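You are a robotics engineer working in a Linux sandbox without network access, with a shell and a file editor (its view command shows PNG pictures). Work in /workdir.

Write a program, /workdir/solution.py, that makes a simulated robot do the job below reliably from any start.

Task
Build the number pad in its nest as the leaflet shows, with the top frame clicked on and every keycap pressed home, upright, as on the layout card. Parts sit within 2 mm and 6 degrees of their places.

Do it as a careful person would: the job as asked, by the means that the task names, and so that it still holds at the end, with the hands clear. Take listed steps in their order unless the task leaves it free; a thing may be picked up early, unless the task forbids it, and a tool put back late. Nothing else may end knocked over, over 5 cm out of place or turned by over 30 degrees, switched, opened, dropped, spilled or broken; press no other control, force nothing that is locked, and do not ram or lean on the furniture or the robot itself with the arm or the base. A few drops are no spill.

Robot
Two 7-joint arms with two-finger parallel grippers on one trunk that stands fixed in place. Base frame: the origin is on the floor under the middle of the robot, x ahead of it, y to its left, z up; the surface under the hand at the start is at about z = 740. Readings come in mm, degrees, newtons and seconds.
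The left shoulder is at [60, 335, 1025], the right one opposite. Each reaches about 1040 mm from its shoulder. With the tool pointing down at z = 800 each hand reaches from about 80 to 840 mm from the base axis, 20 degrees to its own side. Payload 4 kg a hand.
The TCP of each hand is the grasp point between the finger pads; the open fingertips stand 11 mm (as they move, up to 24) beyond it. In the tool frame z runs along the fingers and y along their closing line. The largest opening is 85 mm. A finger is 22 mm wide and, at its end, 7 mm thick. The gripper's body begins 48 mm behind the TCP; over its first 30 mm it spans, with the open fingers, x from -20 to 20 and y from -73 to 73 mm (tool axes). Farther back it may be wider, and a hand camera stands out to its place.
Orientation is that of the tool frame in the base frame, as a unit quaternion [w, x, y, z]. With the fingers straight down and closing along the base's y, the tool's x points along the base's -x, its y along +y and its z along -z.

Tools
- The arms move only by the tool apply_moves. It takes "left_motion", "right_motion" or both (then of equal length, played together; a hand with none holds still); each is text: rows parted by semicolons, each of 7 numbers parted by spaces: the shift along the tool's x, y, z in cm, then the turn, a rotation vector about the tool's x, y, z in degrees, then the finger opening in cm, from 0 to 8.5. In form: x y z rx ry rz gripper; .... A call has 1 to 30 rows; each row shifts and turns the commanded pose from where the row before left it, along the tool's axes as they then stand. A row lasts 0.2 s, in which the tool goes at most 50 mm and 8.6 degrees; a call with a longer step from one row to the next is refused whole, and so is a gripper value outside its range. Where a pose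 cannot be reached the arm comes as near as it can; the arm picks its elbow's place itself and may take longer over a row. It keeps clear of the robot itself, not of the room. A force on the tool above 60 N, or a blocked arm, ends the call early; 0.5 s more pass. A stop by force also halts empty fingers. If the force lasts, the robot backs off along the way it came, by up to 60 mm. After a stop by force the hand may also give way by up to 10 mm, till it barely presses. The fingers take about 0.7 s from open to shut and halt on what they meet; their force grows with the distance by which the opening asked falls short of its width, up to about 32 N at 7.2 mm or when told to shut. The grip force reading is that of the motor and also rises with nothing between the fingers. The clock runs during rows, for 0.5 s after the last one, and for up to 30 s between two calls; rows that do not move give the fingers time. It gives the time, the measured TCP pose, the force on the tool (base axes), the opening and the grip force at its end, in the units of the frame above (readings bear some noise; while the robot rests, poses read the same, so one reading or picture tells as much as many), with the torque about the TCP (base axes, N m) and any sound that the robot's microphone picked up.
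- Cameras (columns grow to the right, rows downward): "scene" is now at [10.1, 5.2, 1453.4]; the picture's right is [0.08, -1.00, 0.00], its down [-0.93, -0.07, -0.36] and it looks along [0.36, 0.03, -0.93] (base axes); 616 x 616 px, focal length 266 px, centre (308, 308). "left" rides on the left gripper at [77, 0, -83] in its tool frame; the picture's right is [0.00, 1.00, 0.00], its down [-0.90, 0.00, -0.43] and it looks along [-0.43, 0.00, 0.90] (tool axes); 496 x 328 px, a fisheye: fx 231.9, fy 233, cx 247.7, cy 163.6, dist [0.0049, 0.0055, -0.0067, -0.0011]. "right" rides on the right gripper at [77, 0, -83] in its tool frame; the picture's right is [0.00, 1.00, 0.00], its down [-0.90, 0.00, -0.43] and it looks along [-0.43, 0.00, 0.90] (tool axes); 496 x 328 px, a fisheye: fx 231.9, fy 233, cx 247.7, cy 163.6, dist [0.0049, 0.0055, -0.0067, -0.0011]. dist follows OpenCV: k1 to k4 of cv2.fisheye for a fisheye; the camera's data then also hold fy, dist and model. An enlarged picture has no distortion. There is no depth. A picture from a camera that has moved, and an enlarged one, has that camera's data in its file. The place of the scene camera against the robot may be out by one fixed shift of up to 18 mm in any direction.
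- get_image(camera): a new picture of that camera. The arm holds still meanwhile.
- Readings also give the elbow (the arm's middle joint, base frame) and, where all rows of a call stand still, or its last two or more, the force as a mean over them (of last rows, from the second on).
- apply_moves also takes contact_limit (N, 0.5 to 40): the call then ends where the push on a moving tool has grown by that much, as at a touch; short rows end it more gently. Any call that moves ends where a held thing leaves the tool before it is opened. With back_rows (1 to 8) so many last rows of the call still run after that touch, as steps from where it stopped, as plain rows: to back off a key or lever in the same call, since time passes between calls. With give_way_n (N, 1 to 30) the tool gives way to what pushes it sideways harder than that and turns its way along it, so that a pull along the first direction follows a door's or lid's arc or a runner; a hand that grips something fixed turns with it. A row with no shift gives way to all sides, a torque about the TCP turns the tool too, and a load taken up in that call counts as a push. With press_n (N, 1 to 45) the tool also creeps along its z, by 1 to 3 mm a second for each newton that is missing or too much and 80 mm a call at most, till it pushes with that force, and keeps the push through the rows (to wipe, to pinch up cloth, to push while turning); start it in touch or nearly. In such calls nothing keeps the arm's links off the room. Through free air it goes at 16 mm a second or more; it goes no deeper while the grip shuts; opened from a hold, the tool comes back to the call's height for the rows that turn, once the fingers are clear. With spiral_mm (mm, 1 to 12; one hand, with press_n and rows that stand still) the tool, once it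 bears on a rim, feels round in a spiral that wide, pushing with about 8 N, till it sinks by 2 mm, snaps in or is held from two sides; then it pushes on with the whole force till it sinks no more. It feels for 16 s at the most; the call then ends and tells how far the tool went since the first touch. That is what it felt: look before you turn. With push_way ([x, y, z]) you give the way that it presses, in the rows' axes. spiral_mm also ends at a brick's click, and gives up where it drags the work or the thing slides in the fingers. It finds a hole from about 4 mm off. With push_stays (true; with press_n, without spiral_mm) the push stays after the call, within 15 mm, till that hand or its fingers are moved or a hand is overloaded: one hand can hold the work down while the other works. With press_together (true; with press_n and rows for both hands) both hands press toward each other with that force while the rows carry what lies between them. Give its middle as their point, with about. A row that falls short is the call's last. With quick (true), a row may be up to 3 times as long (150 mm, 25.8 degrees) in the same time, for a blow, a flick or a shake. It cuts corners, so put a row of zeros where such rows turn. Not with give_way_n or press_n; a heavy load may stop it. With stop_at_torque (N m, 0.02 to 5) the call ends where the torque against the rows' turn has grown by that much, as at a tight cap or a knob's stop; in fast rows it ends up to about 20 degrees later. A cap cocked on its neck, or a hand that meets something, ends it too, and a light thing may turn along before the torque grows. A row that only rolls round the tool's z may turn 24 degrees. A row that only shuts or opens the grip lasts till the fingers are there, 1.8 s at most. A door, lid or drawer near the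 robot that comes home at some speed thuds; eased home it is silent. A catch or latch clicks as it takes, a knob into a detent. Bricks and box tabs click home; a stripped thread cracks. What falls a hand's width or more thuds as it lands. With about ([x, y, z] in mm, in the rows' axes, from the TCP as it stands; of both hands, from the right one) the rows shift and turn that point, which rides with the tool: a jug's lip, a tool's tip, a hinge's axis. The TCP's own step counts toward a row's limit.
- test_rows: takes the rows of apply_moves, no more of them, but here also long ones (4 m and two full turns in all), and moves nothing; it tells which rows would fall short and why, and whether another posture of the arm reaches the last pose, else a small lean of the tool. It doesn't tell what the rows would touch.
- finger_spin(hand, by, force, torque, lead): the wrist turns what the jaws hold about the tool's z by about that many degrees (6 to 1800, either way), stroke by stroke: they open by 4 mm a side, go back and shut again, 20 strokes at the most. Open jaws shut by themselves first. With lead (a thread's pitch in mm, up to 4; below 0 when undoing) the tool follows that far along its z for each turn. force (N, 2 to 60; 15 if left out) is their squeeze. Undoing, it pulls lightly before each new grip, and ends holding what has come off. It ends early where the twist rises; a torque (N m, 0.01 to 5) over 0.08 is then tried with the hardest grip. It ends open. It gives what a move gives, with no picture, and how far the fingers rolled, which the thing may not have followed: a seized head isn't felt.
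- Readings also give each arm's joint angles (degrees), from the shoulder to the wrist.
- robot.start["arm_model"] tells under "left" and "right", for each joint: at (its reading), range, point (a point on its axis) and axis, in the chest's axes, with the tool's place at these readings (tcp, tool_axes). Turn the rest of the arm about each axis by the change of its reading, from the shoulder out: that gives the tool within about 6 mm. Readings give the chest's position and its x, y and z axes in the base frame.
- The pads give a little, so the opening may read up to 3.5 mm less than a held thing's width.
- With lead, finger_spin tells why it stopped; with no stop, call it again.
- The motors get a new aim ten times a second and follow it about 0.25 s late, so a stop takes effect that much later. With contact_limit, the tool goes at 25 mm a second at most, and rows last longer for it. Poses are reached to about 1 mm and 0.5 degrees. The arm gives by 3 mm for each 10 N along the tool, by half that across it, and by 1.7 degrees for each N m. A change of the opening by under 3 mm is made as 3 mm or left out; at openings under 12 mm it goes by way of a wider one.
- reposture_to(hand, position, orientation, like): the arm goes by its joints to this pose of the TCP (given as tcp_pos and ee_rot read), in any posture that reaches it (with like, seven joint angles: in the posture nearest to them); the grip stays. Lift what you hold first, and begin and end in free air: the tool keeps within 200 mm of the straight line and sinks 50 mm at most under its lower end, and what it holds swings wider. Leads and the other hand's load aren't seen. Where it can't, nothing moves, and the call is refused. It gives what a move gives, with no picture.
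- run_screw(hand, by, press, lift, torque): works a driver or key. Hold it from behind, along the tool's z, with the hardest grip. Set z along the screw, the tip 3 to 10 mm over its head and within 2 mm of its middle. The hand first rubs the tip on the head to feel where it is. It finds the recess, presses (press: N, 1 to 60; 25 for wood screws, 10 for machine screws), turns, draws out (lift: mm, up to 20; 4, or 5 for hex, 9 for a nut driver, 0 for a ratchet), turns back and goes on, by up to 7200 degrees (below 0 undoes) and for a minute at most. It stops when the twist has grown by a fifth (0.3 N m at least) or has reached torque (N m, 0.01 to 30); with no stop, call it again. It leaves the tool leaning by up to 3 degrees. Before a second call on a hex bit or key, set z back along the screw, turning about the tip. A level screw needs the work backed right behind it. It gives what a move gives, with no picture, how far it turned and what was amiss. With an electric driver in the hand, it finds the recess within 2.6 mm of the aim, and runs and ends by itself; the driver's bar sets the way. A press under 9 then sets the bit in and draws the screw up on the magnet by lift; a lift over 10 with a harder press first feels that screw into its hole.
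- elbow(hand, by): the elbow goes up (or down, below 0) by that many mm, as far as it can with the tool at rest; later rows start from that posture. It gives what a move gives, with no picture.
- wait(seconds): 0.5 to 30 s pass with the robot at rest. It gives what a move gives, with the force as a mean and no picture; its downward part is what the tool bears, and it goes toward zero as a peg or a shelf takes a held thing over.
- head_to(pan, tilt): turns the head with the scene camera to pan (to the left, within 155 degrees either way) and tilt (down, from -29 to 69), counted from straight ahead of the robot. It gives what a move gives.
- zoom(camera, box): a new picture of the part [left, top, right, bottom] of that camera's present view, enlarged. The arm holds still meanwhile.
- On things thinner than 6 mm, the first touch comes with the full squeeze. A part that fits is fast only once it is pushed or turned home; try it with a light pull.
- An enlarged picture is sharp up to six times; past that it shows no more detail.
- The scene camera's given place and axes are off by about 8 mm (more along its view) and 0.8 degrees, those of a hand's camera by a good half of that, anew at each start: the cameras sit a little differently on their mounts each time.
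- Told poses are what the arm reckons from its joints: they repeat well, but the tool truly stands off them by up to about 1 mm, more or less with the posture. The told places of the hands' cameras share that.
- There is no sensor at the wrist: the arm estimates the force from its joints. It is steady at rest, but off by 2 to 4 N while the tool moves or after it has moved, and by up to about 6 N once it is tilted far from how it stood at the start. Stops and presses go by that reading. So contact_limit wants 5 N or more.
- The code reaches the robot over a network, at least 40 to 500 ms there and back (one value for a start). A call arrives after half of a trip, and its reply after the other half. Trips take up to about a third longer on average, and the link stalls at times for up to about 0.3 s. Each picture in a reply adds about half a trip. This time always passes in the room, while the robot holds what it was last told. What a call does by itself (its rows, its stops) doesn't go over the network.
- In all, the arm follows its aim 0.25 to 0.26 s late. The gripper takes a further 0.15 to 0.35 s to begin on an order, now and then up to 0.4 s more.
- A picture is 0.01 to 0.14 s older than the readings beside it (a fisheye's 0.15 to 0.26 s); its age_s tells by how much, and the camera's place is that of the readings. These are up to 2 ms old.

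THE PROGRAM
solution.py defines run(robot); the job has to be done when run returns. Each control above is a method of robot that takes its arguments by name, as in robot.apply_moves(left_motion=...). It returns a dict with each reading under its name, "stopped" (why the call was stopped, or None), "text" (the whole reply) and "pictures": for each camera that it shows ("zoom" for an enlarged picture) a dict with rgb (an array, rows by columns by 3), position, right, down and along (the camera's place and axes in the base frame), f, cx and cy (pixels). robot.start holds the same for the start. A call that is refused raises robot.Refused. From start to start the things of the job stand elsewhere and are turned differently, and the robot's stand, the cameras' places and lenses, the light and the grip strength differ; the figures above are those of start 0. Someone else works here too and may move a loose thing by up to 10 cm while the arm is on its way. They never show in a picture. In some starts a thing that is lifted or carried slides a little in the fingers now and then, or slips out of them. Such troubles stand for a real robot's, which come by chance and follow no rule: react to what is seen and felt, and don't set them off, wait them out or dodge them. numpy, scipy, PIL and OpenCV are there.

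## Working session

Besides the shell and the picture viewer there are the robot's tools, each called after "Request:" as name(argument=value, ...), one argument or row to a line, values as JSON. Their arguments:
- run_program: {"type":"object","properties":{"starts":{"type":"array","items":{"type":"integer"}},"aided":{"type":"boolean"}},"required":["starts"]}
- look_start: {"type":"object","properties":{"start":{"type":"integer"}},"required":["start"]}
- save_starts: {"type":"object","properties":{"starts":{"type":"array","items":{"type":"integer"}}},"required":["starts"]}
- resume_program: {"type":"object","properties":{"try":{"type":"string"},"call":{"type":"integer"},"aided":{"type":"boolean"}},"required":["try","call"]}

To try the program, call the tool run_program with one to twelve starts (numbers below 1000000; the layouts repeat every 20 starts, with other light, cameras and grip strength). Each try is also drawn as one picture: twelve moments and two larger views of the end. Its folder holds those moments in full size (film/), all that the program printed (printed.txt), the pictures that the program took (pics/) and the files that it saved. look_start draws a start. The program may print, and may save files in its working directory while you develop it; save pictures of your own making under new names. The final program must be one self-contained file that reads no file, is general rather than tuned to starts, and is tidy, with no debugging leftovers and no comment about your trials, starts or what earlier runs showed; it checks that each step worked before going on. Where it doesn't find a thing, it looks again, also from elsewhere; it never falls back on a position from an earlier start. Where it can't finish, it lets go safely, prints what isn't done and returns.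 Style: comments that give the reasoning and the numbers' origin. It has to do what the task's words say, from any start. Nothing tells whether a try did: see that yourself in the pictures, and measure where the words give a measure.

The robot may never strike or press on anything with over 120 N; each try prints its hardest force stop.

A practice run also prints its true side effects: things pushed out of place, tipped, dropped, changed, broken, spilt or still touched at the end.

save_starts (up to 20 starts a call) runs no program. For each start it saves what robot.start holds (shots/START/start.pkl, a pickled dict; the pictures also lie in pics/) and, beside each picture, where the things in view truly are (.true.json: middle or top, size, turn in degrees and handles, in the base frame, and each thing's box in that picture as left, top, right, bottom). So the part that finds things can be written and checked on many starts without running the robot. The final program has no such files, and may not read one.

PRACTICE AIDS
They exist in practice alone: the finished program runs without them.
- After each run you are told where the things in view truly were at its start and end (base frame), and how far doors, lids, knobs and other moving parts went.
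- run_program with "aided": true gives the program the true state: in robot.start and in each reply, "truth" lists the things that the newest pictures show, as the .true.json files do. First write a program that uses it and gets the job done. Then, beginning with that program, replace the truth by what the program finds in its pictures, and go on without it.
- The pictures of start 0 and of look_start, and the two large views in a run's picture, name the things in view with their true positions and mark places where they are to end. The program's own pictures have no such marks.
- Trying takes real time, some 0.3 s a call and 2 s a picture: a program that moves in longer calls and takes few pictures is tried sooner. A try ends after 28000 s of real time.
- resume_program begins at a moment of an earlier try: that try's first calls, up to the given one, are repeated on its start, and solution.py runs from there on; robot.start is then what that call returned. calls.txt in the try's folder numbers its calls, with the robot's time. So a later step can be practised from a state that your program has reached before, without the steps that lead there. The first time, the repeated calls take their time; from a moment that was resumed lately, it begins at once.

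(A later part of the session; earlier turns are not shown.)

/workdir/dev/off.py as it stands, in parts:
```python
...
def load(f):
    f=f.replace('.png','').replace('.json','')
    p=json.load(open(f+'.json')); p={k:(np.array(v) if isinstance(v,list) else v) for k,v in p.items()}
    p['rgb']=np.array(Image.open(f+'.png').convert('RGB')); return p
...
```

```bash
cd /workdir
mkdir -p src; cat > src/10_geometry.py <<'EOF'


# ------------------------------------------------------------------ geometry
# Poses are 4 x 4 matrices in the base frame, in mm; angles are in degrees.

def pose(position=(0, 0, 0), rotation=np.eye(3)):
    T = np.eye(4)
    T[:3, :3], T[:3, 3] = rotation, position
    return T


def turn(axis, angle):
    """Rotation matrix about 'x', 'y' or 'z'."""
    return Rotation.from_euler(axis, angle, degrees=True).as_matrix()


def flat(x, y, z, yaw=0.0):
    return pose((x, y, z), turn('z', yaw))


def nudge(step):
    """The pose of a shift (mm) and a rotation vector (degrees), six numbers."""
    return pose(step[:3], Rotation.from_rotvec(step[3:], degrees=True).as_matrix())


def apply(T, points):
    return np.asarray(points, float) @ T[:3, :3].T + T[:3, 3]


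def raised(T, height):
    return pose((0, 0, height)) @ T


def rotvec(R):
    return Rotation.from_matrix(R[:3, :3]).as_rotvec(degrees=True)


def yaw_of(T):
    return float(np.degrees(np.arctan2(T[1, 0], T[0, 0])))


def tilt_of(T):
    return float(np.degrees(np.arccos(np.clip(T[2, 2], -1, 1))))


def wrap(angle, period=360.0):
    return (angle + period / 2) % period - period / 2


def apart(A, B):
    """Horizontal distance between two poses."""
    return float(np.linalg.norm(A[:2, 3] - B[:2, 3]))


# Fingers straight down, closing along y, the hand camera on the -x side.
DOWN = pose(rotation=np.diag([-1.0, 1.0, -1.0]))


def tip_reach(opening):
    """How far the fingertips stand beyond the TCP: they swing on an arc."""
    return float(np.interp(opening, [0, 18, 30, 45, 57, 70, 85], [23.7, 24, 23.5, 21.8, 19.5, 16.1, 11]))


def tool_at(tips, opening):
    """Tool pose that puts the fingertips at the origin of `tips`, pointing along its -z."""
    return tips @ pose((0, 0, tip_reach(opening))) @ DOWN
EOF
cat > src/20_arm.py <<'EOF'


# ---------------------------------------------------------------------- arms

class Arm:
    """One arm: its readings, a joint model to plan with, and its moves."""

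    ROW_MM, ROW_DEG = 48.0, 8.3      # just under the longest row allowed
    JOINT_MARGIN = np.array([8, 8, 8, 8, 8, 6, 12])

    def __init__(self, robot, side, readings):
        self.robot, self.side, self.readings = robot, side, readings
        self.model = {k: np.array(v) for k, v in robot.start['arm_model'][side].items()}
        self.chest = pose(readings['chest position'], np.array(readings['chest axes']).T)
        self.grip = min(85.0, self.opening)
        self.camera_error = np.eye(4)

    @property
    def tool(self):
        w, x, y, z = self.readings[self.side + '_ee_rot']
        return pose(self.readings[self.side + '_tcp_pos'], Rotation.from_quat([x, y, z, w]).as_matrix())

    @property
    def opening(self):
        return self.readings[self.side + '_opening']

    @property
    def joints(self):
        return np.array(self.readings[self.side + '_joint angles'], float)

    def forward(self, q):
        """Tool pose, Jacobian (mm and radians) and elbow place at these joint angles."""
        T, points, axes = self.chest, [], []
        spins = Rotation.from_rotvec(self.model['axis'] * (q - self.model['at'])[:, None], degrees=True)
        for point, axis, R in zip(self.model['point'], self.model['axis'], spins.as_matrix()):
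            points.append(apply(T, point))
            axes.append(T[:3, :3] @ axis)
            T = T @ pose(point - R @ point, R)
        T = T @ pose(self.model['tcp'], self.model['tool_axes'].T)
        return T, np.hstack([np.cross(axes, T[:3, 3] - np.array(points)), axes]).T, points[3]

    @staticmethod
    def between(A, B, extra_turns=0, row_mm=ROW_MM):
        """Poses, a row apart, from A to B; the roll may go the long way round."""
        relative = Rotation.from_matrix(A[:3, :3].T @ B[:3, :3])
        quat = relative.as_quat()
        roll = wrap(np.degrees(2 * np.arctan2(quat[2], quat[3])))
        lean = rotvec(relative.as_matrix() @ turn('z', -roll))
        roll += 360 * extra_turns
        shift = B[:3, 3] - A[:3, 3]
        rows = max(np.linalg.norm(shift) / row_mm, np.hypot(np.linalg.norm(lean), roll) / Arm.ROW_DEG)
        # Long moves start and end on a half step, which lets the arm settle sooner.
        steps = np.ones(int(rows) + 1) if rows < 1.5 else np.r_[0.5, np.ones(int(rows)), 0.5]
        return [pose(A[:3, 3] + s * shift, A[:3, :3] @ nudge(np.r_[0, 0, 0, s * lean])[:3, :3] @ turn('z', s * roll))
                for s in np.cumsum(steps) / steps.sum()]

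    def follow(self, q, path):
        """Joint angles after the path, or None if it nears a joint's end or drops the elbow."""
        low, high = (self.model['range'] + self.JOINT_MARGIN[:, None] * [1, -1]).T
        low, high = np.minimum(low, q), np.maximum(high, q)
        weight = np.array([1, 1, 1, 300, 300, 300.0])
        for goal in path:
            for _ in range(8):
                T, J, elbow = self.forward(q)
                miss = weight * np.r_[goal[:3, 3] - T[:3, 3], np.radians(rotvec(goal[:3, :3] @ T[:3, :3].T))]
                if np.linalg.norm(miss) < 1:
                    break
                J = J * weight[:, None] * ((q > low) & (q < high) | (np.abs(q) < 0))
                q = np.clip(q + np.degrees(J.T @ np.linalg.solve(J @ J.T + 100 * np.eye(6), miss)), low, high)
            else:
                return None
            if elbow[2] < TABLE_Z + 250:
                return None
        return q

    def route(self, q, A, B):
        """(extra turns, joint angles at the end, rows) of the shortest way from A to B, or None."""
        ways = sorted(((self.between(A, B, turns), turns) for turns in (0, -1, 1)), key=lambda w: len(w[0]))
        for path, turns in ways[:2]:
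            end = self.follow(q, path[1::2] + path[-1:])
            if end is not None:
                return turns, end, len(path)
        return None

    def move(self, goal=None, grip=None, row_mm=ROW_MM, still=0, **options):
        """Go straight to `goal`, then stand for `still` rows. Returns the reply.

        Rows count from the measured pose, so that one move's error is taken out by the next.
        """
        self.grip = self.grip if grip is None else grip
        path, here = [], self.tool
        if goal is not None:
            way = self.route(self.joints, here, goal)
            path = self.between(here, goal, way[0] if way else 0, row_mm)
        steps = [np.linalg.inv(A) @ B for A, B in zip([here] + path, path)] + [np.eye(4)] * still
        rows = [' '.join('%.4f' % v for v in (*S[:3, 3] / 10, *rotvec(S), self.grip / 10)) for S in steps]
        for first in range(0, len(rows), 30):
            reply = self.robot.apply_moves(**{self.side + '_motion': ';'.join(rows[first:first + 30])}, **options)
            self.readings.update(reply)
            if reply['stopped']:
                break
        return reply
EOF
python3 - <<'EOF'
s=open('src/20_arm.py').read()
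s=s.replace(" * ((q > low) & (q < high) | (np.abs(q) < 0))","")
open('src/20_arm.py','w').write(s)
EOF
cat > dev/head.py <<'EOF'
import cv2, pickle
import numpy as np
from scipy.spatial.transform import Rotation
TABLE_Z=740.
EOF
cat > dev/e6.py <<'EOF'
def proj(p,X):
    d=np.asarray(X,float)-p['position']
    x,y,z=d@p['right'],d@p['down'],d@p['along']
    if p.get('model')=='fisheye':
        r=np.hypot(x,y); th=np.arctan2(r,z); k=p['dist']
        t=th*(1+k[0]*th**2+k[1]*th**4+k[2]*th**6+k[3]*th**8)
        return np.array([p['cx']+p['f']*t*x/r,p['cy']+p['fy']*t*y/r])
    return np.array([p['cx']+p['f']*x/z,p['cy']+p['f']*y/z])
def run(robot):
    rd=dict(robot.start); A={h:Arm(robot,h,rd) for h in('left','right')}
    truth={t['name']:t for t in robot.start['truth']}; shots=[]; moves=[]
    mount={h:np.linalg.inv(A[h].tool)@pose(p['position'],np.array([p['right'],p['down'],p['along']]).T) for h,p in robot.start['pictures'].items() if h!='scene'}
    def zoom(cam,X,half,tag):
        p=dict(robot.start['pictures'][cam])
        if cam!='scene':
            C=A[cam].tool@mount[cam]; p.update(position=C[:3,3],right=C[:3,0],down=C[:3,1],along=C[:3,2])
        c=np.clip(proj(p,X),half,np.array(p['rgb'].shape[1::-1])-half)
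        r=robot.zoom(camera=cam,box=[int(c[0]-half),int(c[1]-half),int(c[0]+half),int(c[1]+half)])
        truth.update({t['name']:t for t in r['truth']})
        shots.append(dict(tag=tag,cam=cam,pic=r['pictures']['zoom'],tool=A[cam].tool if cam in A else None,opening=A[cam].opening if cam in A else None,truth=dict(truth)))
    def mv(h,goal,**k):
        a=A[h]; q=a.joints; T=a.tool; way=a.route(q,T,goal)
        if way is None: moves.append((h,q,T,goal,None,None,None,None)); return False
        r=a.move(goal,**k); moves.append((h,q,T,goal,way,a.joints,a.tool,r['text'])); return True
    p=robot.start['pictures']['scene']; im=p['rgb'].astype(float)
    u,v=np.meshgrid(np.arange(300,700,3.),np.arange(-250,250,3.)); X=np.stack([u,v,u*0+748],-1).reshape(-1,3)
    q=np.array([proj(p,x) for x in X]).round().astype(int).clip(0,615); c=im[q[:,1],q[:,0]]
    m=((c[:,0]>1.4*c[:,1])&(c[:,0]>1.4*c[:,2])).reshape(u.shape).astype(np.uint8)
    n,lab,stt,cen=cv2.connectedComponentsWithStats(cv2.dilate(m,np.ones((3,3)))); k=1+stt[1:,4].argmax()
    N=np.array([u[lab==k].mean(),v[lab==k].mean(),748])
    mv('left',flat(330,430,1000)@DOWN); mv('right',flat(330,-430,1000,-30)@DOWN)
    for dx in(-120,100):
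        for dy in(-350,-100,150): zoom('scene',N+[dx,dy,0],52,'tile')
    for dy in(-230,230): zoom('scene',N+[0,dy,0],103,'wide')
    zoom('scene',N+[270,-260,130],70,'card')
    for h,s in(('left',1),('right',-1)):
        for yaw in(0,90,180):
            if mv(h,flat(N[0],N[1],855,s*yaw)@pose((25,0,0))@DOWN,still=2,grip=85 if yaw<180 else 30): zoom(h,N,105,'nest')
        if mv(h,tool_at(flat(N[0],N[1],775,s*90),0),grip=0):
            A[h].move(raised(A[h].tool,-30),row_mm=3,contact_limit=6); shots.append(dict(tag='touch',cam=h,tool=A[h].tool))
            A[h].move(raised(A[h].tool,70),grip=60)
        if h=='left':
            for nm in('blue dome sheet','green membrane','top frame'):
                t=truth[nm]; c=np.array(t['centre'])
                if mv(h,flat(c[0],c[1],830,t['yaw']+90)@DOWN,grip=75,still=2): zoom(h,c,115,nm)
        caps=[k for k in truth if k.endswith('keycap') and (truth[k]['centre'][1]>N[1]+30)==(h=='left')]
        caps=[k for k in caps if truth[k]['tilt']>5 or truth[k]['centre'][2]>751 or k[0] in 'de' and k[1]!='i']+caps[:1]
        for nm in caps:
            t=truth[nm]; c=np.array(t['centre'])
            for yaw in([0,s*90] if t['tilt']>5 else [s*((s*t['yaw'])%90)]):
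                if mv(h,flat(c[0],c[1],825,yaw)@DOWN,grip=40,still=2): zoom(h,c,70,nm)
        mv(h,flat(330,s*430,950,s*45)@DOWN)
    pickle.dump(dict(shots=shots,moves=moves,N=N,mount=mount,start=robot.start),open('data.pkl','wb'))
EOF
cat dev/head.py src/10_geometry.py src/20_arm.py dev/e6.py > solution.py; python3 - <<'EOF'
import pickle,time,numpy as np
exec(open('solution.py').read())
class R: start=pickle.load(open('shots/0/start.pkl','rb'))
a=Arm(R,'left',dict(R.start)); print(a.forward(a.joints)[0].round(2))
t=time.time(); print(a.route(a.joints,a.tool,flat(410,25,860,0)@DOWN), a.route(a.joints,a.tool,flat(410,25,860,-100)@DOWN),a.route(a.joints,a.tool,flat(300,480,1050,0)@DOWN),time.time()-t)
for i in range(0,20,4):
    s=pickle.load(open(f'shots/{i}/start.pkl','rb')); R.start=s
    for h in ('left','right'):
        a=Arm(R,h,dict(s)); p=s['pictures'][h]; M=np.linalg.inv(a.tool)@pose(p['position'],np.array([p['right'],p['down'],p['along']]).T); print(M[:3,3].round(1),M[:3,2].round(3),p['f'],p['cx'],a.joints)
EOF
```

```text
[[-1.00000e+00 -0.00000e+00 -0.00000e+00  4.26720e+02]
 [-0.00000e+00  1.00000e+00  0.00000e+00  1.70700e+02]
 [ 0.00000e+00  0.00000e+00 -1.00000e+00  1.09183e+03]
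 [ 0.00000e+00  0.00000e+00  0.00000e+00  1.00000e+00]]
(0, array([ 25.6315892 ,  35.41743925, -23.36311224,  98.0147346 ,
        17.40122897,  50.18689066, 123.64544295]), 7) (-1, array([  56.67056923,   34.0931072 ,   23.79584346,   99.22983485,
        -17.09362535,   50.26960423, -105.49086442]), 33) (-1, array([ -22.57068661,   -2.93119562,    9.19681079,  108.70029479,
          0.47996842,   74.19942438, -148.37425483]), 45) 0.03602313995361328
[ 76.7   0.1 -83.9] [-0.431 -0.     0.903] 231.9 247.7 [  4.2  13.7 -25.   83.7   5.8  83.9 150.7]
[ 77.   -0.3 -82.7] [-0.43   0.     0.903] 231.9 247.7 [ -5.7  19.  -42.8  86.   13.   80.  142.2]
[ 76.8   0.2 -83.9] [-0.429  0.     0.903] 231.9 247.7 [  3.2  14.1 -26.5  84.6   6.   82.6 149.9]
[ 76.9  -0.4 -82.7] [-0.43   0.     0.903] 231.9 247.7 [-32.1  31.4 -68.7  86.5  29.4  82.2 142.3]
[ 77.1   0.1 -83.9] [-0.431 -0.002  0.902] 231.9 247.7 [ -2.   32.9 -42.1  73.9  21.7  81.  141.2]
[ 76.9  -0.1 -82.8] [-0.431 -0.001  0.902] 231.9 247.7 [-40.   30.1 -77.5  82.2  29.3  90.5 144.7]
[ 77.3  -0.1 -84.3] [-0.43   0.     0.903] 231.9 247.7 [-13.4  15.7 -28.   82.5   7.3  83.6 165.4]
[ 76.7   0.4 -82.7] [-0.431 -0.     0.902] 231.9 247.7 [-16.6  27.6 -50.4  78.8  21.1  83.2 146.9]
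[ 76.6  -0.4 -83.9] [-0.43  -0.002  0.903] 231.9 247.7 [  6.8  20.2 -30.2  84.5  10.3  78.1 142.4]
[ 76.9   0.  -82.8] [-0.43  -0.002  0.903] 231.9 247.7 [-53.   35.8 -92.2  91.1  35.7  90.3 140.6]
```

```bash
cd /workdir; sed -i "s/mv('left',flat(330,430,1000)@DOWN); mv('right',flat(330,-430,1000,-30)@DOWN)/mv('left',flat(330,430,1000,45)@DOWN); mv('right',flat(330,-430,1000,-45)@DOWN)/" dev/e6.py; cat dev/head.py src/10_geometry.py src/20_arm.py dev/e6.py > solution.py
```

```text
(no output)
```

Request:
run_program(
  starts=[10,15,16,18,19,8,5,1],
  aided=true,
)

```text
start 10: the program ran to its end; ended at 65 s after 49 calls; force stops 0; side effects: none; picture: runs/010_start10/film.png
truly, at the start (base frame, mm): green membrane middle [358.0, 264.0, 757.0], turned -67.0 degrees; blue dome sheet middle [392.0, 183.0, 759.0], turned -67.0 degrees; top frame middle [323.0, 345.0, 761.0], turned -67.0 degrees; seven keycap middle [558.0, -216.0, 749.0], turned -69.0 degrees; eight keycap middle [364.0, -203.0, 749.0], turned -93.0 degrees; nine keycap middle [331.0, -88.0, 749.0], turned -148.0 degrees; four keycap middle [645.0, -101.0, 749.0], turned -119.0 degrees; five keycap middle [535.0, -64.0, 749.0], turned -147.0 degrees; six keycap middle [470.0, -76.0, 749.0], turned 159.0 degrees; one keycap middle [305.0, -35.0, 749.0], turned -105.0 degrees; two keycap middle [333.0, -237.0, 749.0], turned -40.0 degrees; three keycap middle [521.0, -322.0, 749.0], turned -26.0 degrees; zero keycap middle [585.0, 13.0, 749.0], turned 172.0 degrees; delete keycap middle [517.0, 156.0, 749.0], turned -54.0 degrees; enter keycap middle [446.0, -326.0, 749.0], turned 98.0 degrees; keycap carrier middle [460.0, -190.0, 745.0], turned -90.0 degrees
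truly, at the end (base frame, mm): green membrane middle [358.0, 264.0, 757.0], turned -67.0 degrees; blue dome sheet middle [392.0, 183.0, 759.0], turned -67.0 degrees; top frame middle [323.0, 345.0, 761.0], turned -67.0 degrees; seven keycap middle [558.0, -216.0, 749.0], turned -69.0 degrees; eight keycap middle [364.0, -203.0, 749.0], turned -93.0 degrees; nine keycap middle [331.0, -88.0, 749.0], turned -148.0 degrees; four keycap middle [645.0, -101.0, 749.0], turned -119.0 degrees; five keycap middle [535.0, -64.0, 749.0], turned -147.0 degrees; six keycap middle [470.0, -76.0, 749.0], turned 159.0 degrees; one keycap middle [305.0, -35.0, 749.0], turned -105.0 degrees; two keycap middle [333.0, -237.0, 749.0], turned -40.0 degrees; three keycap middle [521.0, -322.0, 749.0], turned -26.0 degrees; zero keycap middle [585.0, 13.0, 749.0], turned 172.0 degrees; delete keycap middle [517.0, 156.0, 749.0], turned -54.0 degrees; enter keycap middle [446.0, -326.0, 749.0], turned 98.0 degrees; yellow connector box middle [340.0, -570.0, 748.0], turned -87.0 degrees

start 15: the program ran to its end; ended at 81 s after 48 calls; force stops 0; side effects: none; picture: runs/010_start15/film.png
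truly, at the start (base frame, mm): green membrane middle [426.0, 238.0, 757.0], turned -115.0 degrees; blue dome sheet middle [389.0, 158.0, 759.0], turned -115.0 degrees; top frame middle [463.0, 318.0, 761.0], turned -115.0 degrees; seven keycap middle [501.0, -162.0, 749.0], turned -122.0 degrees; eight keycap middle [271.0, -243.0, 749.0], turned -178.0 degrees; nine keycap middle [518.0, -364.0, 749.0], turned -50.0 degrees; four keycap middle [497.0, -60.0, 748.0], turned 166.0 degrees; five keycap middle [276.0, -320.0, 749.0], turned 39.0 degrees; six keycap middle [220.0, 96.0, 749.0], turned -161.0 degrees; one keycap middle [547.0, 31.0, 749.0], turned 107.0 degrees; two keycap middle [235.0, -127.0, 749.0], turned -156.0 degrees; three keycap middle [474.0, 62.0, 749.0], turned -116.0 degrees; zero keycap middle [517.0, -216.0, 749.0], turned 143.0 degrees; delete keycap middle [569.0, -81.0, 749.0], turned -95.0 degrees; enter keycap middle [552.0, -126.0, 749.0], turned -105.0 degrees; key layout card middle [664.0, -315.0, 873.0], turned -84.0 degrees
truly, at the end (base frame, mm): green membrane middle [426.0, 238.0, 757.0], turned -115.0 degrees; blue dome sheet middle [389.0, 158.0, 759.0], turned -115.0 degrees; top frame middle [463.0, 318.0, 761.0], turned -115.0 degrees; seven keycap middle [501.0, -162.0, 749.0], turned -122.0 degrees; eight keycap middle [271.0, -243.0, 749.0], turned -178.0 degrees; nine keycap middle [518.0, -364.0, 749.0], turned -50.0 degrees; four keycap middle [497.0, -60.0, 748.0], turned 166.0 degrees; five keycap middle [276.0, -320.0, 749.0], turned 39.0 degrees; six keycap middle [220.0, 96.0, 749.0], turned -161.0 degrees; one keycap middle [547.0, 31.0, 749.0], turned 107.0 degrees; two keycap middle [235.0, -127.0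, 749.0], turned -156.0 degrees; three keycap middle [474.0, 62.0, 749.0], turned -116.0 degrees; zero keycap middle [517.0, -216.0, 749.0], turned 143.0 degrees; delete keycap middle [569.0, -81.0, 749.0], turned -95.0 degrees; enter keycap middle [552.0, -126.0, 749.0], turned -105.0 degrees; bottom case middle [410.0, -25.0, 758.0], turned -90.0 degrees

start 16: the program ran to its end; ended at 80 s after 47 calls; force stops 0; side effects: none; picture: runs/010_start16/film.png
truly, at the start (base frame, mm): green membrane middle [445.0, 199.0, 757.0], turned -88.0 degrees; blue dome sheet middle [448.0, 111.0, 759.0], turned -88.0 degrees; top frame middle [443.0, 287.0, 761.0], turned -88.0 degrees; seven keycap middle [528.0, -18.0, 749.0], turned -178.0 degrees; eight keycap middle [251.0, -271.0, 749.0], turned 156.0 degrees; nine keycap middle [369.0, 28.0, 749.0], turned -121.0 degrees; four keycap middle [253.0, -318.0, 749.0], turned 152.0 degrees; five keycap middle [473.0, -169.0, 749.0], turned 42.0 degrees; six keycap middle [297.0, -268.0, 749.0], turned -34.0 degrees; one keycap middle [385.0, -158.0, 749.0], turned 136.0 degrees; two keycap middle [375.0, -430.0, 749.0], turned -134.0 degrees; three keycap middle [543.0, 88.0, 749.0], turned 64.0 degrees; zero keycap middle [285.0, -124.0, 749.0], turned -150.0 degrees; delete keycap middle [518.0, -77.0, 749.0], turned 59.0 degrees; enter keycap middle [617.0, -180.0, 749.0], turned -84.0 degrees; parts rest middle [445.0, 199.0, 748.0], turned -88.0 degrees
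truly, at the end (base frame, mm): green membrane middle [445.0, 199.0, 757.0], turned -88.0 degrees; blue dome sheet middle [448.0, 111.0, 759.0], turned -88.0 degrees; top frame middle [443.0, 287.0, 761.0], turned -88.0 degrees; seven keycap middle [528.0, -18.0, 749.0], turned -178.0 degrees; eight keycap middle [251.0, -271.0, 749.0], turned 156.0 degrees; nine keycap middle [369.0, 28.0, 749.0], turned -121.0 degrees; four keycap middle [253.0, -318.0, 749.0], turned 152.0 degrees; five keycap middle [473.0, -169.0, 749.0], turned 42.0 degrees; six keycap middle [297.0, -268.0, 749.0], turned -34.0 degrees; one keycap middle [385.0, -158.0, 749.0], turned 136.0 degrees; two keycap middle [375.0, -430.0, 749.0], turned -134.0 degrees; three keycap middle [543.0, 88.0, 749.0], turned 64.0 degrees; zero keycap middle [285.0, -124.0, 749.0], turned -150.0 degrees; delete keycap middle [518.0, -77.0, 749.0], turned 59.0 degrees; enter keycap middle [617.0, -180.0, 749.0], turned -84.0 degrees; blue plug middle [259.0, 527.0, 746.0], turned -180.0 degrees

start 18: the program ran to its end; ended at 79 s after 50 calls; force stops 0; side effects: none; picture: runs/010_start18/film.png
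truly, at the start (base frame, mm): green membrane middle [413.0, 102.0, 757.0], turned -76.0 degrees; blue dome sheet middle [434.0, 16.0, 759.0], turned -76.0 degrees; top frame middle [393.0, 187.0, 761.0], turned -76.0 degrees; seven keycap middle [393.0, -449.0, 749.0], turned 14.0 degrees; eight keycap middle [326.0, -230.0, 749.0], turned -99.0 degrees; nine keycap middle [593.0, -391.0, 749.0], turned -91.0 degrees; four keycap middle [583.0, -108.0, 749.0], turned 26.0 degrees; five keycap middle [537.0, -254.0, 749.0], turned -157.0 degrees; six keycap middle [301.0, -410.0, 749.0], turned 146.0 degrees; one keycap middle [333.0, -95.0, 749.0], turned -127.0 degrees; two keycap middle [448.0, -483.0, 749.0], turned 81.0 degrees; three keycap middle [575.0, -150.0, 749.0], turned -160.0 degrees; zero keycap middle [327.0, -173.0, 749.0], turned -140.0 degrees; delete keycap middle [526.0, -214.0, 749.0], turned -99.0 degrees; enter keycap middle [415.0, -244.0, 748.0], turned -164.0 degrees; keycap carrier middle [460.0, -340.0, 745.0], turned -90.0 degrees
truly, at the end (base frame, mm): green membrane middle [413.0, 102.0, 757.0], turned -76.0 degrees; blue dome sheet middle [434.0, 16.0, 759.0], turned -76.0 degrees; top frame middle [393.0, 187.0, 761.0], turned -76.0 degrees; seven keycap middle [393.0, -449.0, 749.0], turned 14.0 degrees; eight keycap middle [326.0, -230.0, 749.0], turned -99.0 degrees; nine keycap middle [593.0, -391.0, 749.0], turned -91.0 degrees; four keycap middle [583.0, -108.0, 749.0], turned 26.0 degrees; five keycap middle [537.0, -254.0, 749.0], turned -157.0 degrees; six keycap middle [301.0, -410.0, 749.0], turned 146.0 degrees; one keycap middle [333.0, -95.0, 749.0], turned -127.0 degrees; two keycap middle [448.0, -483.0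, 749.0], turned 81.0 degrees; three keycap middle [575.0, -150.0, 749.0], turned -160.0 degrees; zero keycap middle [327.0, -173.0, 749.0], turned -140.0 degrees; delete keycap middle [526.0, -214.0, 749.0], turned -99.0 degrees; enter keycap middle [415.0, -244.0, 748.0], turned -164.0 degrees; blue plug middle [309.0, 477.0, 746.0], turned -180.0 degrees

start 19: the program ran to its end; ended at 76 s after 51 calls; force stops 0; side effects: none; picture: runs/010_start19/film.png
truly, at the start (base frame, mm): green membrane middle [323.0, 271.0, 757.0], turned -79.0 degrees; blue dome sheet middle [339.0, 184.0, 759.0], turned -79.0 degrees; top frame middle [306.0, 357.0, 761.0], turned -79.0 degrees; seven keycap middle [532.0, -338.0, 749.0], turned -52.0 degrees; eight keycap middle [286.0, -66.0, 749.0], turned -116.0 degrees; nine keycap middle [244.0, -217.0, 749.0], turned 25.0 degrees; four keycap middle [518.0, 56.0, 749.0], turned 77.0 degrees; five keycap middle [557.0, -158.0, 749.0], turned 42.0 degrees; six keycap middle [260.0, 11.0, 749.0], turned -143.0 degrees; one keycap middle [337.0, -81.0, 749.0], turned 79.0 degrees; two keycap middle [569.0, -212.0, 749.0], turned -123.0 degrees; three keycap middle [326.0, -216.0, 749.0], turned 66.0 degrees; zero keycap middle [553.0, -84.0, 749.0], turned -176.0 degrees; delete keycap middle [480.0, -59.0, 749.0], turned -47.0 degrees; enter keycap middle [472.0, 106.0, 748.0], turned -19.0 degrees; leaflet middle [683.0, 208.0, 873.0], turned -86.0 degrees
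truly, at the end (base frame, mm): green membrane middle [323.0, 271.0, 757.0], turned -79.0 degrees; blue dome sheet middle [339.0, 184.0, 759.0], turned -79.0 degrees; top frame middle [306.0, 357.0, 761.0], turned -79.0 degrees; seven keycap middle [532.0, -338.0, 749.0], turned -52.0 degrees; eight keycap middle [286.0, -66.0, 749.0], turned -116.0 degrees; nine keycap middle [244.0, -217.0, 749.0], turned 25.0 degrees; four keycap middle [518.0, 56.0, 749.0], turned 77.0 degrees; five keycap middle [557.0, -158.0, 749.0], turned 42.0 degrees; six keycap middle [260.0, 11.0, 749.0], turned -143.0 degrees; one keycap middle [337.0, -81.0, 749.0], turned 79.0 degrees; two keycap middle [569.0, -212.0, 749.0], turned -123.0 degrees; three keycap middle [326.0, -216.0, 749.0], turned 66.0 degrees; zero keycap middle [553.0, -84.0, 749.0], turned -176.0 degrees; delete keycap middle [480.0, -59.0, 749.0], turned -47.0 degrees; enter keycap middle [472.0, 106.0, 748.0], turned -19.0 degrees; yellow connector box middle [290.0, -570.0, 748.0], turned -87.0 degrees

start 8: the program ran to its end; ended at 66 s after 45 calls; force stops 0; side effects: none; picture: runs/010_start8/film.png
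truly, at the start (base frame, mm): green membrane middle [436.0, 248.0, 757.0], turned -94.0 degrees; blue dome sheet middle [429.0, 160.0, 759.0], turned -94.0 degrees; top frame middle [442.0, 336.0, 761.0], turned -94.0 degrees; seven keycap middle [474.0, -258.0, 753.0], turned 6.0 degrees; eight keycap middle [357.0, -109.0, 749.0], turned 11.0 degrees; nine keycap middle [646.0, -16.0, 749.0], turned 88.0 degrees; four keycap middle [358.0, -270.0, 749.0], turned -74.0 degrees; five keycap middle [643.0, -282.0, 749.0], turned 24.0 degrees; six keycap middle [394.0, -84.0, 749.0], turned -103.0 degrees; one keycap middle [358.0, -154.0, 749.0], turned -156.0 degrees; two keycap middle [554.0, -128.0, 749.0], turned 72.0 degrees; three keycap middle [614.0, -68.0, 749.0], turned 140.0 degrees; zero keycap middle [333.0, -31.0, 749.0], turned -86.0 degrees; delete keycap middle [657.0, -361.0, 749.0], turned -145.0 degrees; enter keycap middle [649.0, -144.0, 749.0], turned 4.0 degrees; parts rest middle [436.0, 248.0, 748.0], turned -94.0 degrees
truly, at the end (base frame, mm): green membrane middle [436.0, 248.0, 757.0], turned -94.0 degrees; blue dome sheet middle [429.0, 160.0, 759.0], turned -94.0 degrees; top frame middle [442.0, 336.0, 761.0], turned -94.0 degrees; seven keycap middle [474.0, -258.0, 753.0], turned 6.0 degrees; eight keycap middle [357.0, -109.0, 749.0], turned 11.0 degrees; nine keycap middle [646.0, -16.0, 749.0], turned 88.0 degrees; four keycap middle [358.0, -270.0, 749.0], turned -74.0 degrees; five keycap middle [643.0, -282.0, 749.0], turned 24.0 degrees; six keycap middle [394.0, -84.0, 749.0], turned -103.0 degrees; one keycap middle [358.0, -154.0, 749.0], turned -156.0 degrees; two keycap middle [554.0, -128.0, 749.0], turned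 72.0 degrees; three keycap middle [614.0, -68.0, 749.0], turned 140.0 degrees; zero keycap middle [333.0, -31.0, 749.0], turned -86.0 degrees; delete keycap middle [657.0, -361.0, 749.0], turned -145.0 degrees; enter keycap middle [649.0, -144.0, 749.0], turned 4.0 degrees; blue plug middle [359.0, 577.0, 746.0], turned -180.0 degrees

start 5: the program ran to its end; ended at 65 s after 45 calls; force stops 0; side effects: none; picture: runs/010_start5/film.png
truly, at the start (base frame, mm): green membrane middle [522.0, 289.0, 757.0], turned -96.0 degrees; blue dome sheet middle [513.0, 202.0, 759.0], turned -96.0 degrees; top frame middle [532.0, 377.0, 761.0], turned -96.0 degrees; seven keycap middle [660.0, 162.0, 749.0], turned -3.0 degrees; eight keycap middle [373.0, -90.0, 749.0], turned 113.0 degrees; nine keycap middle [506.0, -323.0, 749.0], turned 82.0 degrees; four keycap middle [672.0, 15.0, 749.0], turned -28.0 degrees; five keycap middle [724.0, 7.0, 749.0], turned 130.0 degrees; six keycap middle [389.0, 20.0, 749.0], turned -140.0 degrees; one keycap middle [432.0, -144.0, 749.0], turned -163.0 degrees; two keycap middle [718.0, -117.0, 749.0], turned 139.0 degrees; three keycap middle [564.0, -304.0, 749.0], turned 76.0 degrees; zero keycap middle [396.0, -286.0, 749.0], turned -161.0 degrees; delete keycap middle [665.0, -321.0, 749.0], turned -93.0 degrees; enter keycap middle [669.0, -61.0, 749.0], turned 80.0 degrees; keycap carrier middle [560.0, -190.0, 745.0], turned -90.0 degrees
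truly, at the end (base frame, mm): green membrane middle [522.0, 289.0, 757.0], turned -96.0 degrees; blue dome sheet middle [513.0, 202.0, 759.0], turned -96.0 degrees; top frame middle [532.0, 377.0, 761.0], turned -96.0 degrees; seven keycap middle [660.0, 162.0, 749.0], turned -3.0 degrees; eight keycap middle [373.0, -90.0, 749.0], turned 113.0 degrees; nine keycap middle [506.0, -323.0, 749.0], turned 82.0 degrees; four keycap middle [672.0, 15.0, 749.0], turned -28.0 degrees; five keycap middle [724.0, 7.0, 749.0], turned 130.0 degrees; six keycap middle [389.0, 20.0, 749.0], turned -140.0 degrees; one keycap middle [432.0, -144.0, 749.0], turned -163.0 degrees; two keycap middle [718.0, -117.0, 749.0], turned 139.0 degrees; three keycap middle [564.0, -304.0, 749.0], turned 76.0 degrees; zero keycap middle [396.0, -286.0, 749.0], turned -161.0 degrees; delete keycap middle [665.0, -321.0, 749.0], turned -93.0 degrees; enter keycap middle [669.0, -61.0, 749.0], turned 80.0 degrees; yellow connector box middle [440.0, -570.0, 748.0], turned -87.0 degrees

start 1: the program ran to its end; ended at 65 s after 41 calls; force stops 0; side effects: none; picture: runs/010_start1/film.png
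truly, at the start (base frame, mm): green membrane middle [425.0, 309.0, 757.0], turned -66.0 degrees; blue dome sheet middle [461.0, 228.0, 759.0], turned -66.0 degrees; top frame middle [390.0, 389.0, 761.0], turned -66.0 degrees; seven keycap middle [310.0, 73.0, 749.0], turned -122.0 degrees; eight keycap middle [497.0, -45.0, 749.0], turned -29.0 degrees; nine keycap middle [288.0, 226.0, 749.0], turned 60.0 degrees; four keycap middle [448.0, -294.0, 749.0], turned -67.0 degrees; five keycap middle [522.0, 5.0, 749.0], turned 54.0 degrees; six keycap middle [272.0, 132.0, 749.0], turned 106.0 degrees; one keycap middle [360.0, -23.0, 749.0], turned -118.0 degrees; two keycap middle [539.0, 93.0, 749.0], turned 151.0 degrees; three keycap middle [284.0, -70.0, 749.0], turned 16.0 degrees; zero keycap middle [536.0, 44.0, 749.0], turned 71.0 degrees; delete keycap middle [318.0, -302.0, 749.0], turned -62.0 degrees; enter keycap middle [504.0, -200.0, 749.0], turned -56.0 degrees; leaflet middle [674.0, 167.0, 873.0], turned -89.0 degrees
truly, at the end (base frame, mm): green membrane middle [425.0, 309.0, 757.0], turned -66.0 degrees; blue dome sheet middle [461.0, 228.0, 759.0], turned -66.0 degrees; top frame middle [390.0, 389.0, 761.0], turned -66.0 degrees; seven keycap middle [310.0, 73.0, 749.0], turned -122.0 degrees; eight keycap middle [497.0, -45.0, 749.0], turned -29.0 degrees; nine keycap middle [288.0, 226.0, 749.0], turned 60.0 degrees; four keycap middle [448.0, -294.0, 749.0], turned -67.0 degrees; five keycap middle [522.0, 5.0, 749.0], turned 54.0 degrees; six keycap middle [272.0, 132.0, 749.0], turned 106.0 degrees; one keycap middle [360.0, -23.0, 749.0], turned -118.0 degrees; two keycap middle [539.0, 93.0, 749.0], turned 151.0 degrees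; three keycap middle [284.0, -70.0, 749.0], turned 16.0 degrees; zero keycap middle [536.0, 44.0, 749.0], turned 71.0 degrees; delete keycap middle [318.0, -302.0, 749.0], turned -62.0 degrees; enter keycap middle [503.0, -260.0, 749.0], turned -57.0 degrees; yellow connector box middle [290.0, -520.0, 748.0], turned -87.0 degrees
```

```bash
cd /workdir; ls -ld --time-style=full-iso runs/010* ; find runs/010* -name data.pkl
```

```text
drwxr-xr-x 4 agent agent 4096 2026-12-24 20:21:20.906503119 +0000 runs/010_start1
drwxr-xr-x 4 agent agent 4096 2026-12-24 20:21:50.562504370 +0000 runs/010_start10
drwxr-xr-x 4 agent agent 4096 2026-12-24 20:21:33.302503642 +0000 runs/010_start15
drwxr-xr-x 4 agent agent 4096 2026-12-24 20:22:03.122504900 +0000 runs/010_start16
drwxr-xr-x 4 agent agent 4096 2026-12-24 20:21:56.346504614 +0000 runs/010_start18
drwxr-xr-x 4 agent agent 4096 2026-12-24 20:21:33.434503647 +0000 runs/010_start19
drwxr-xr-x 4 agent agent 4096 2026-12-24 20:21:49.710504334 +0000 runs/010_start5
drwxr-xr-x 4 agent agent 4096 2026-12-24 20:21:27.394503393 +0000 runs/010_start8
runs/010_start1/data.pkl
runs/010_start10/data.pkl
runs/010_start15/data.pkl
runs/010_start16/data.pkl
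runs/010_start18/data.pkl
runs/010_start19/data.pkl
runs/010_start5/data.pkl
runs/010_start8/data.pkl
```

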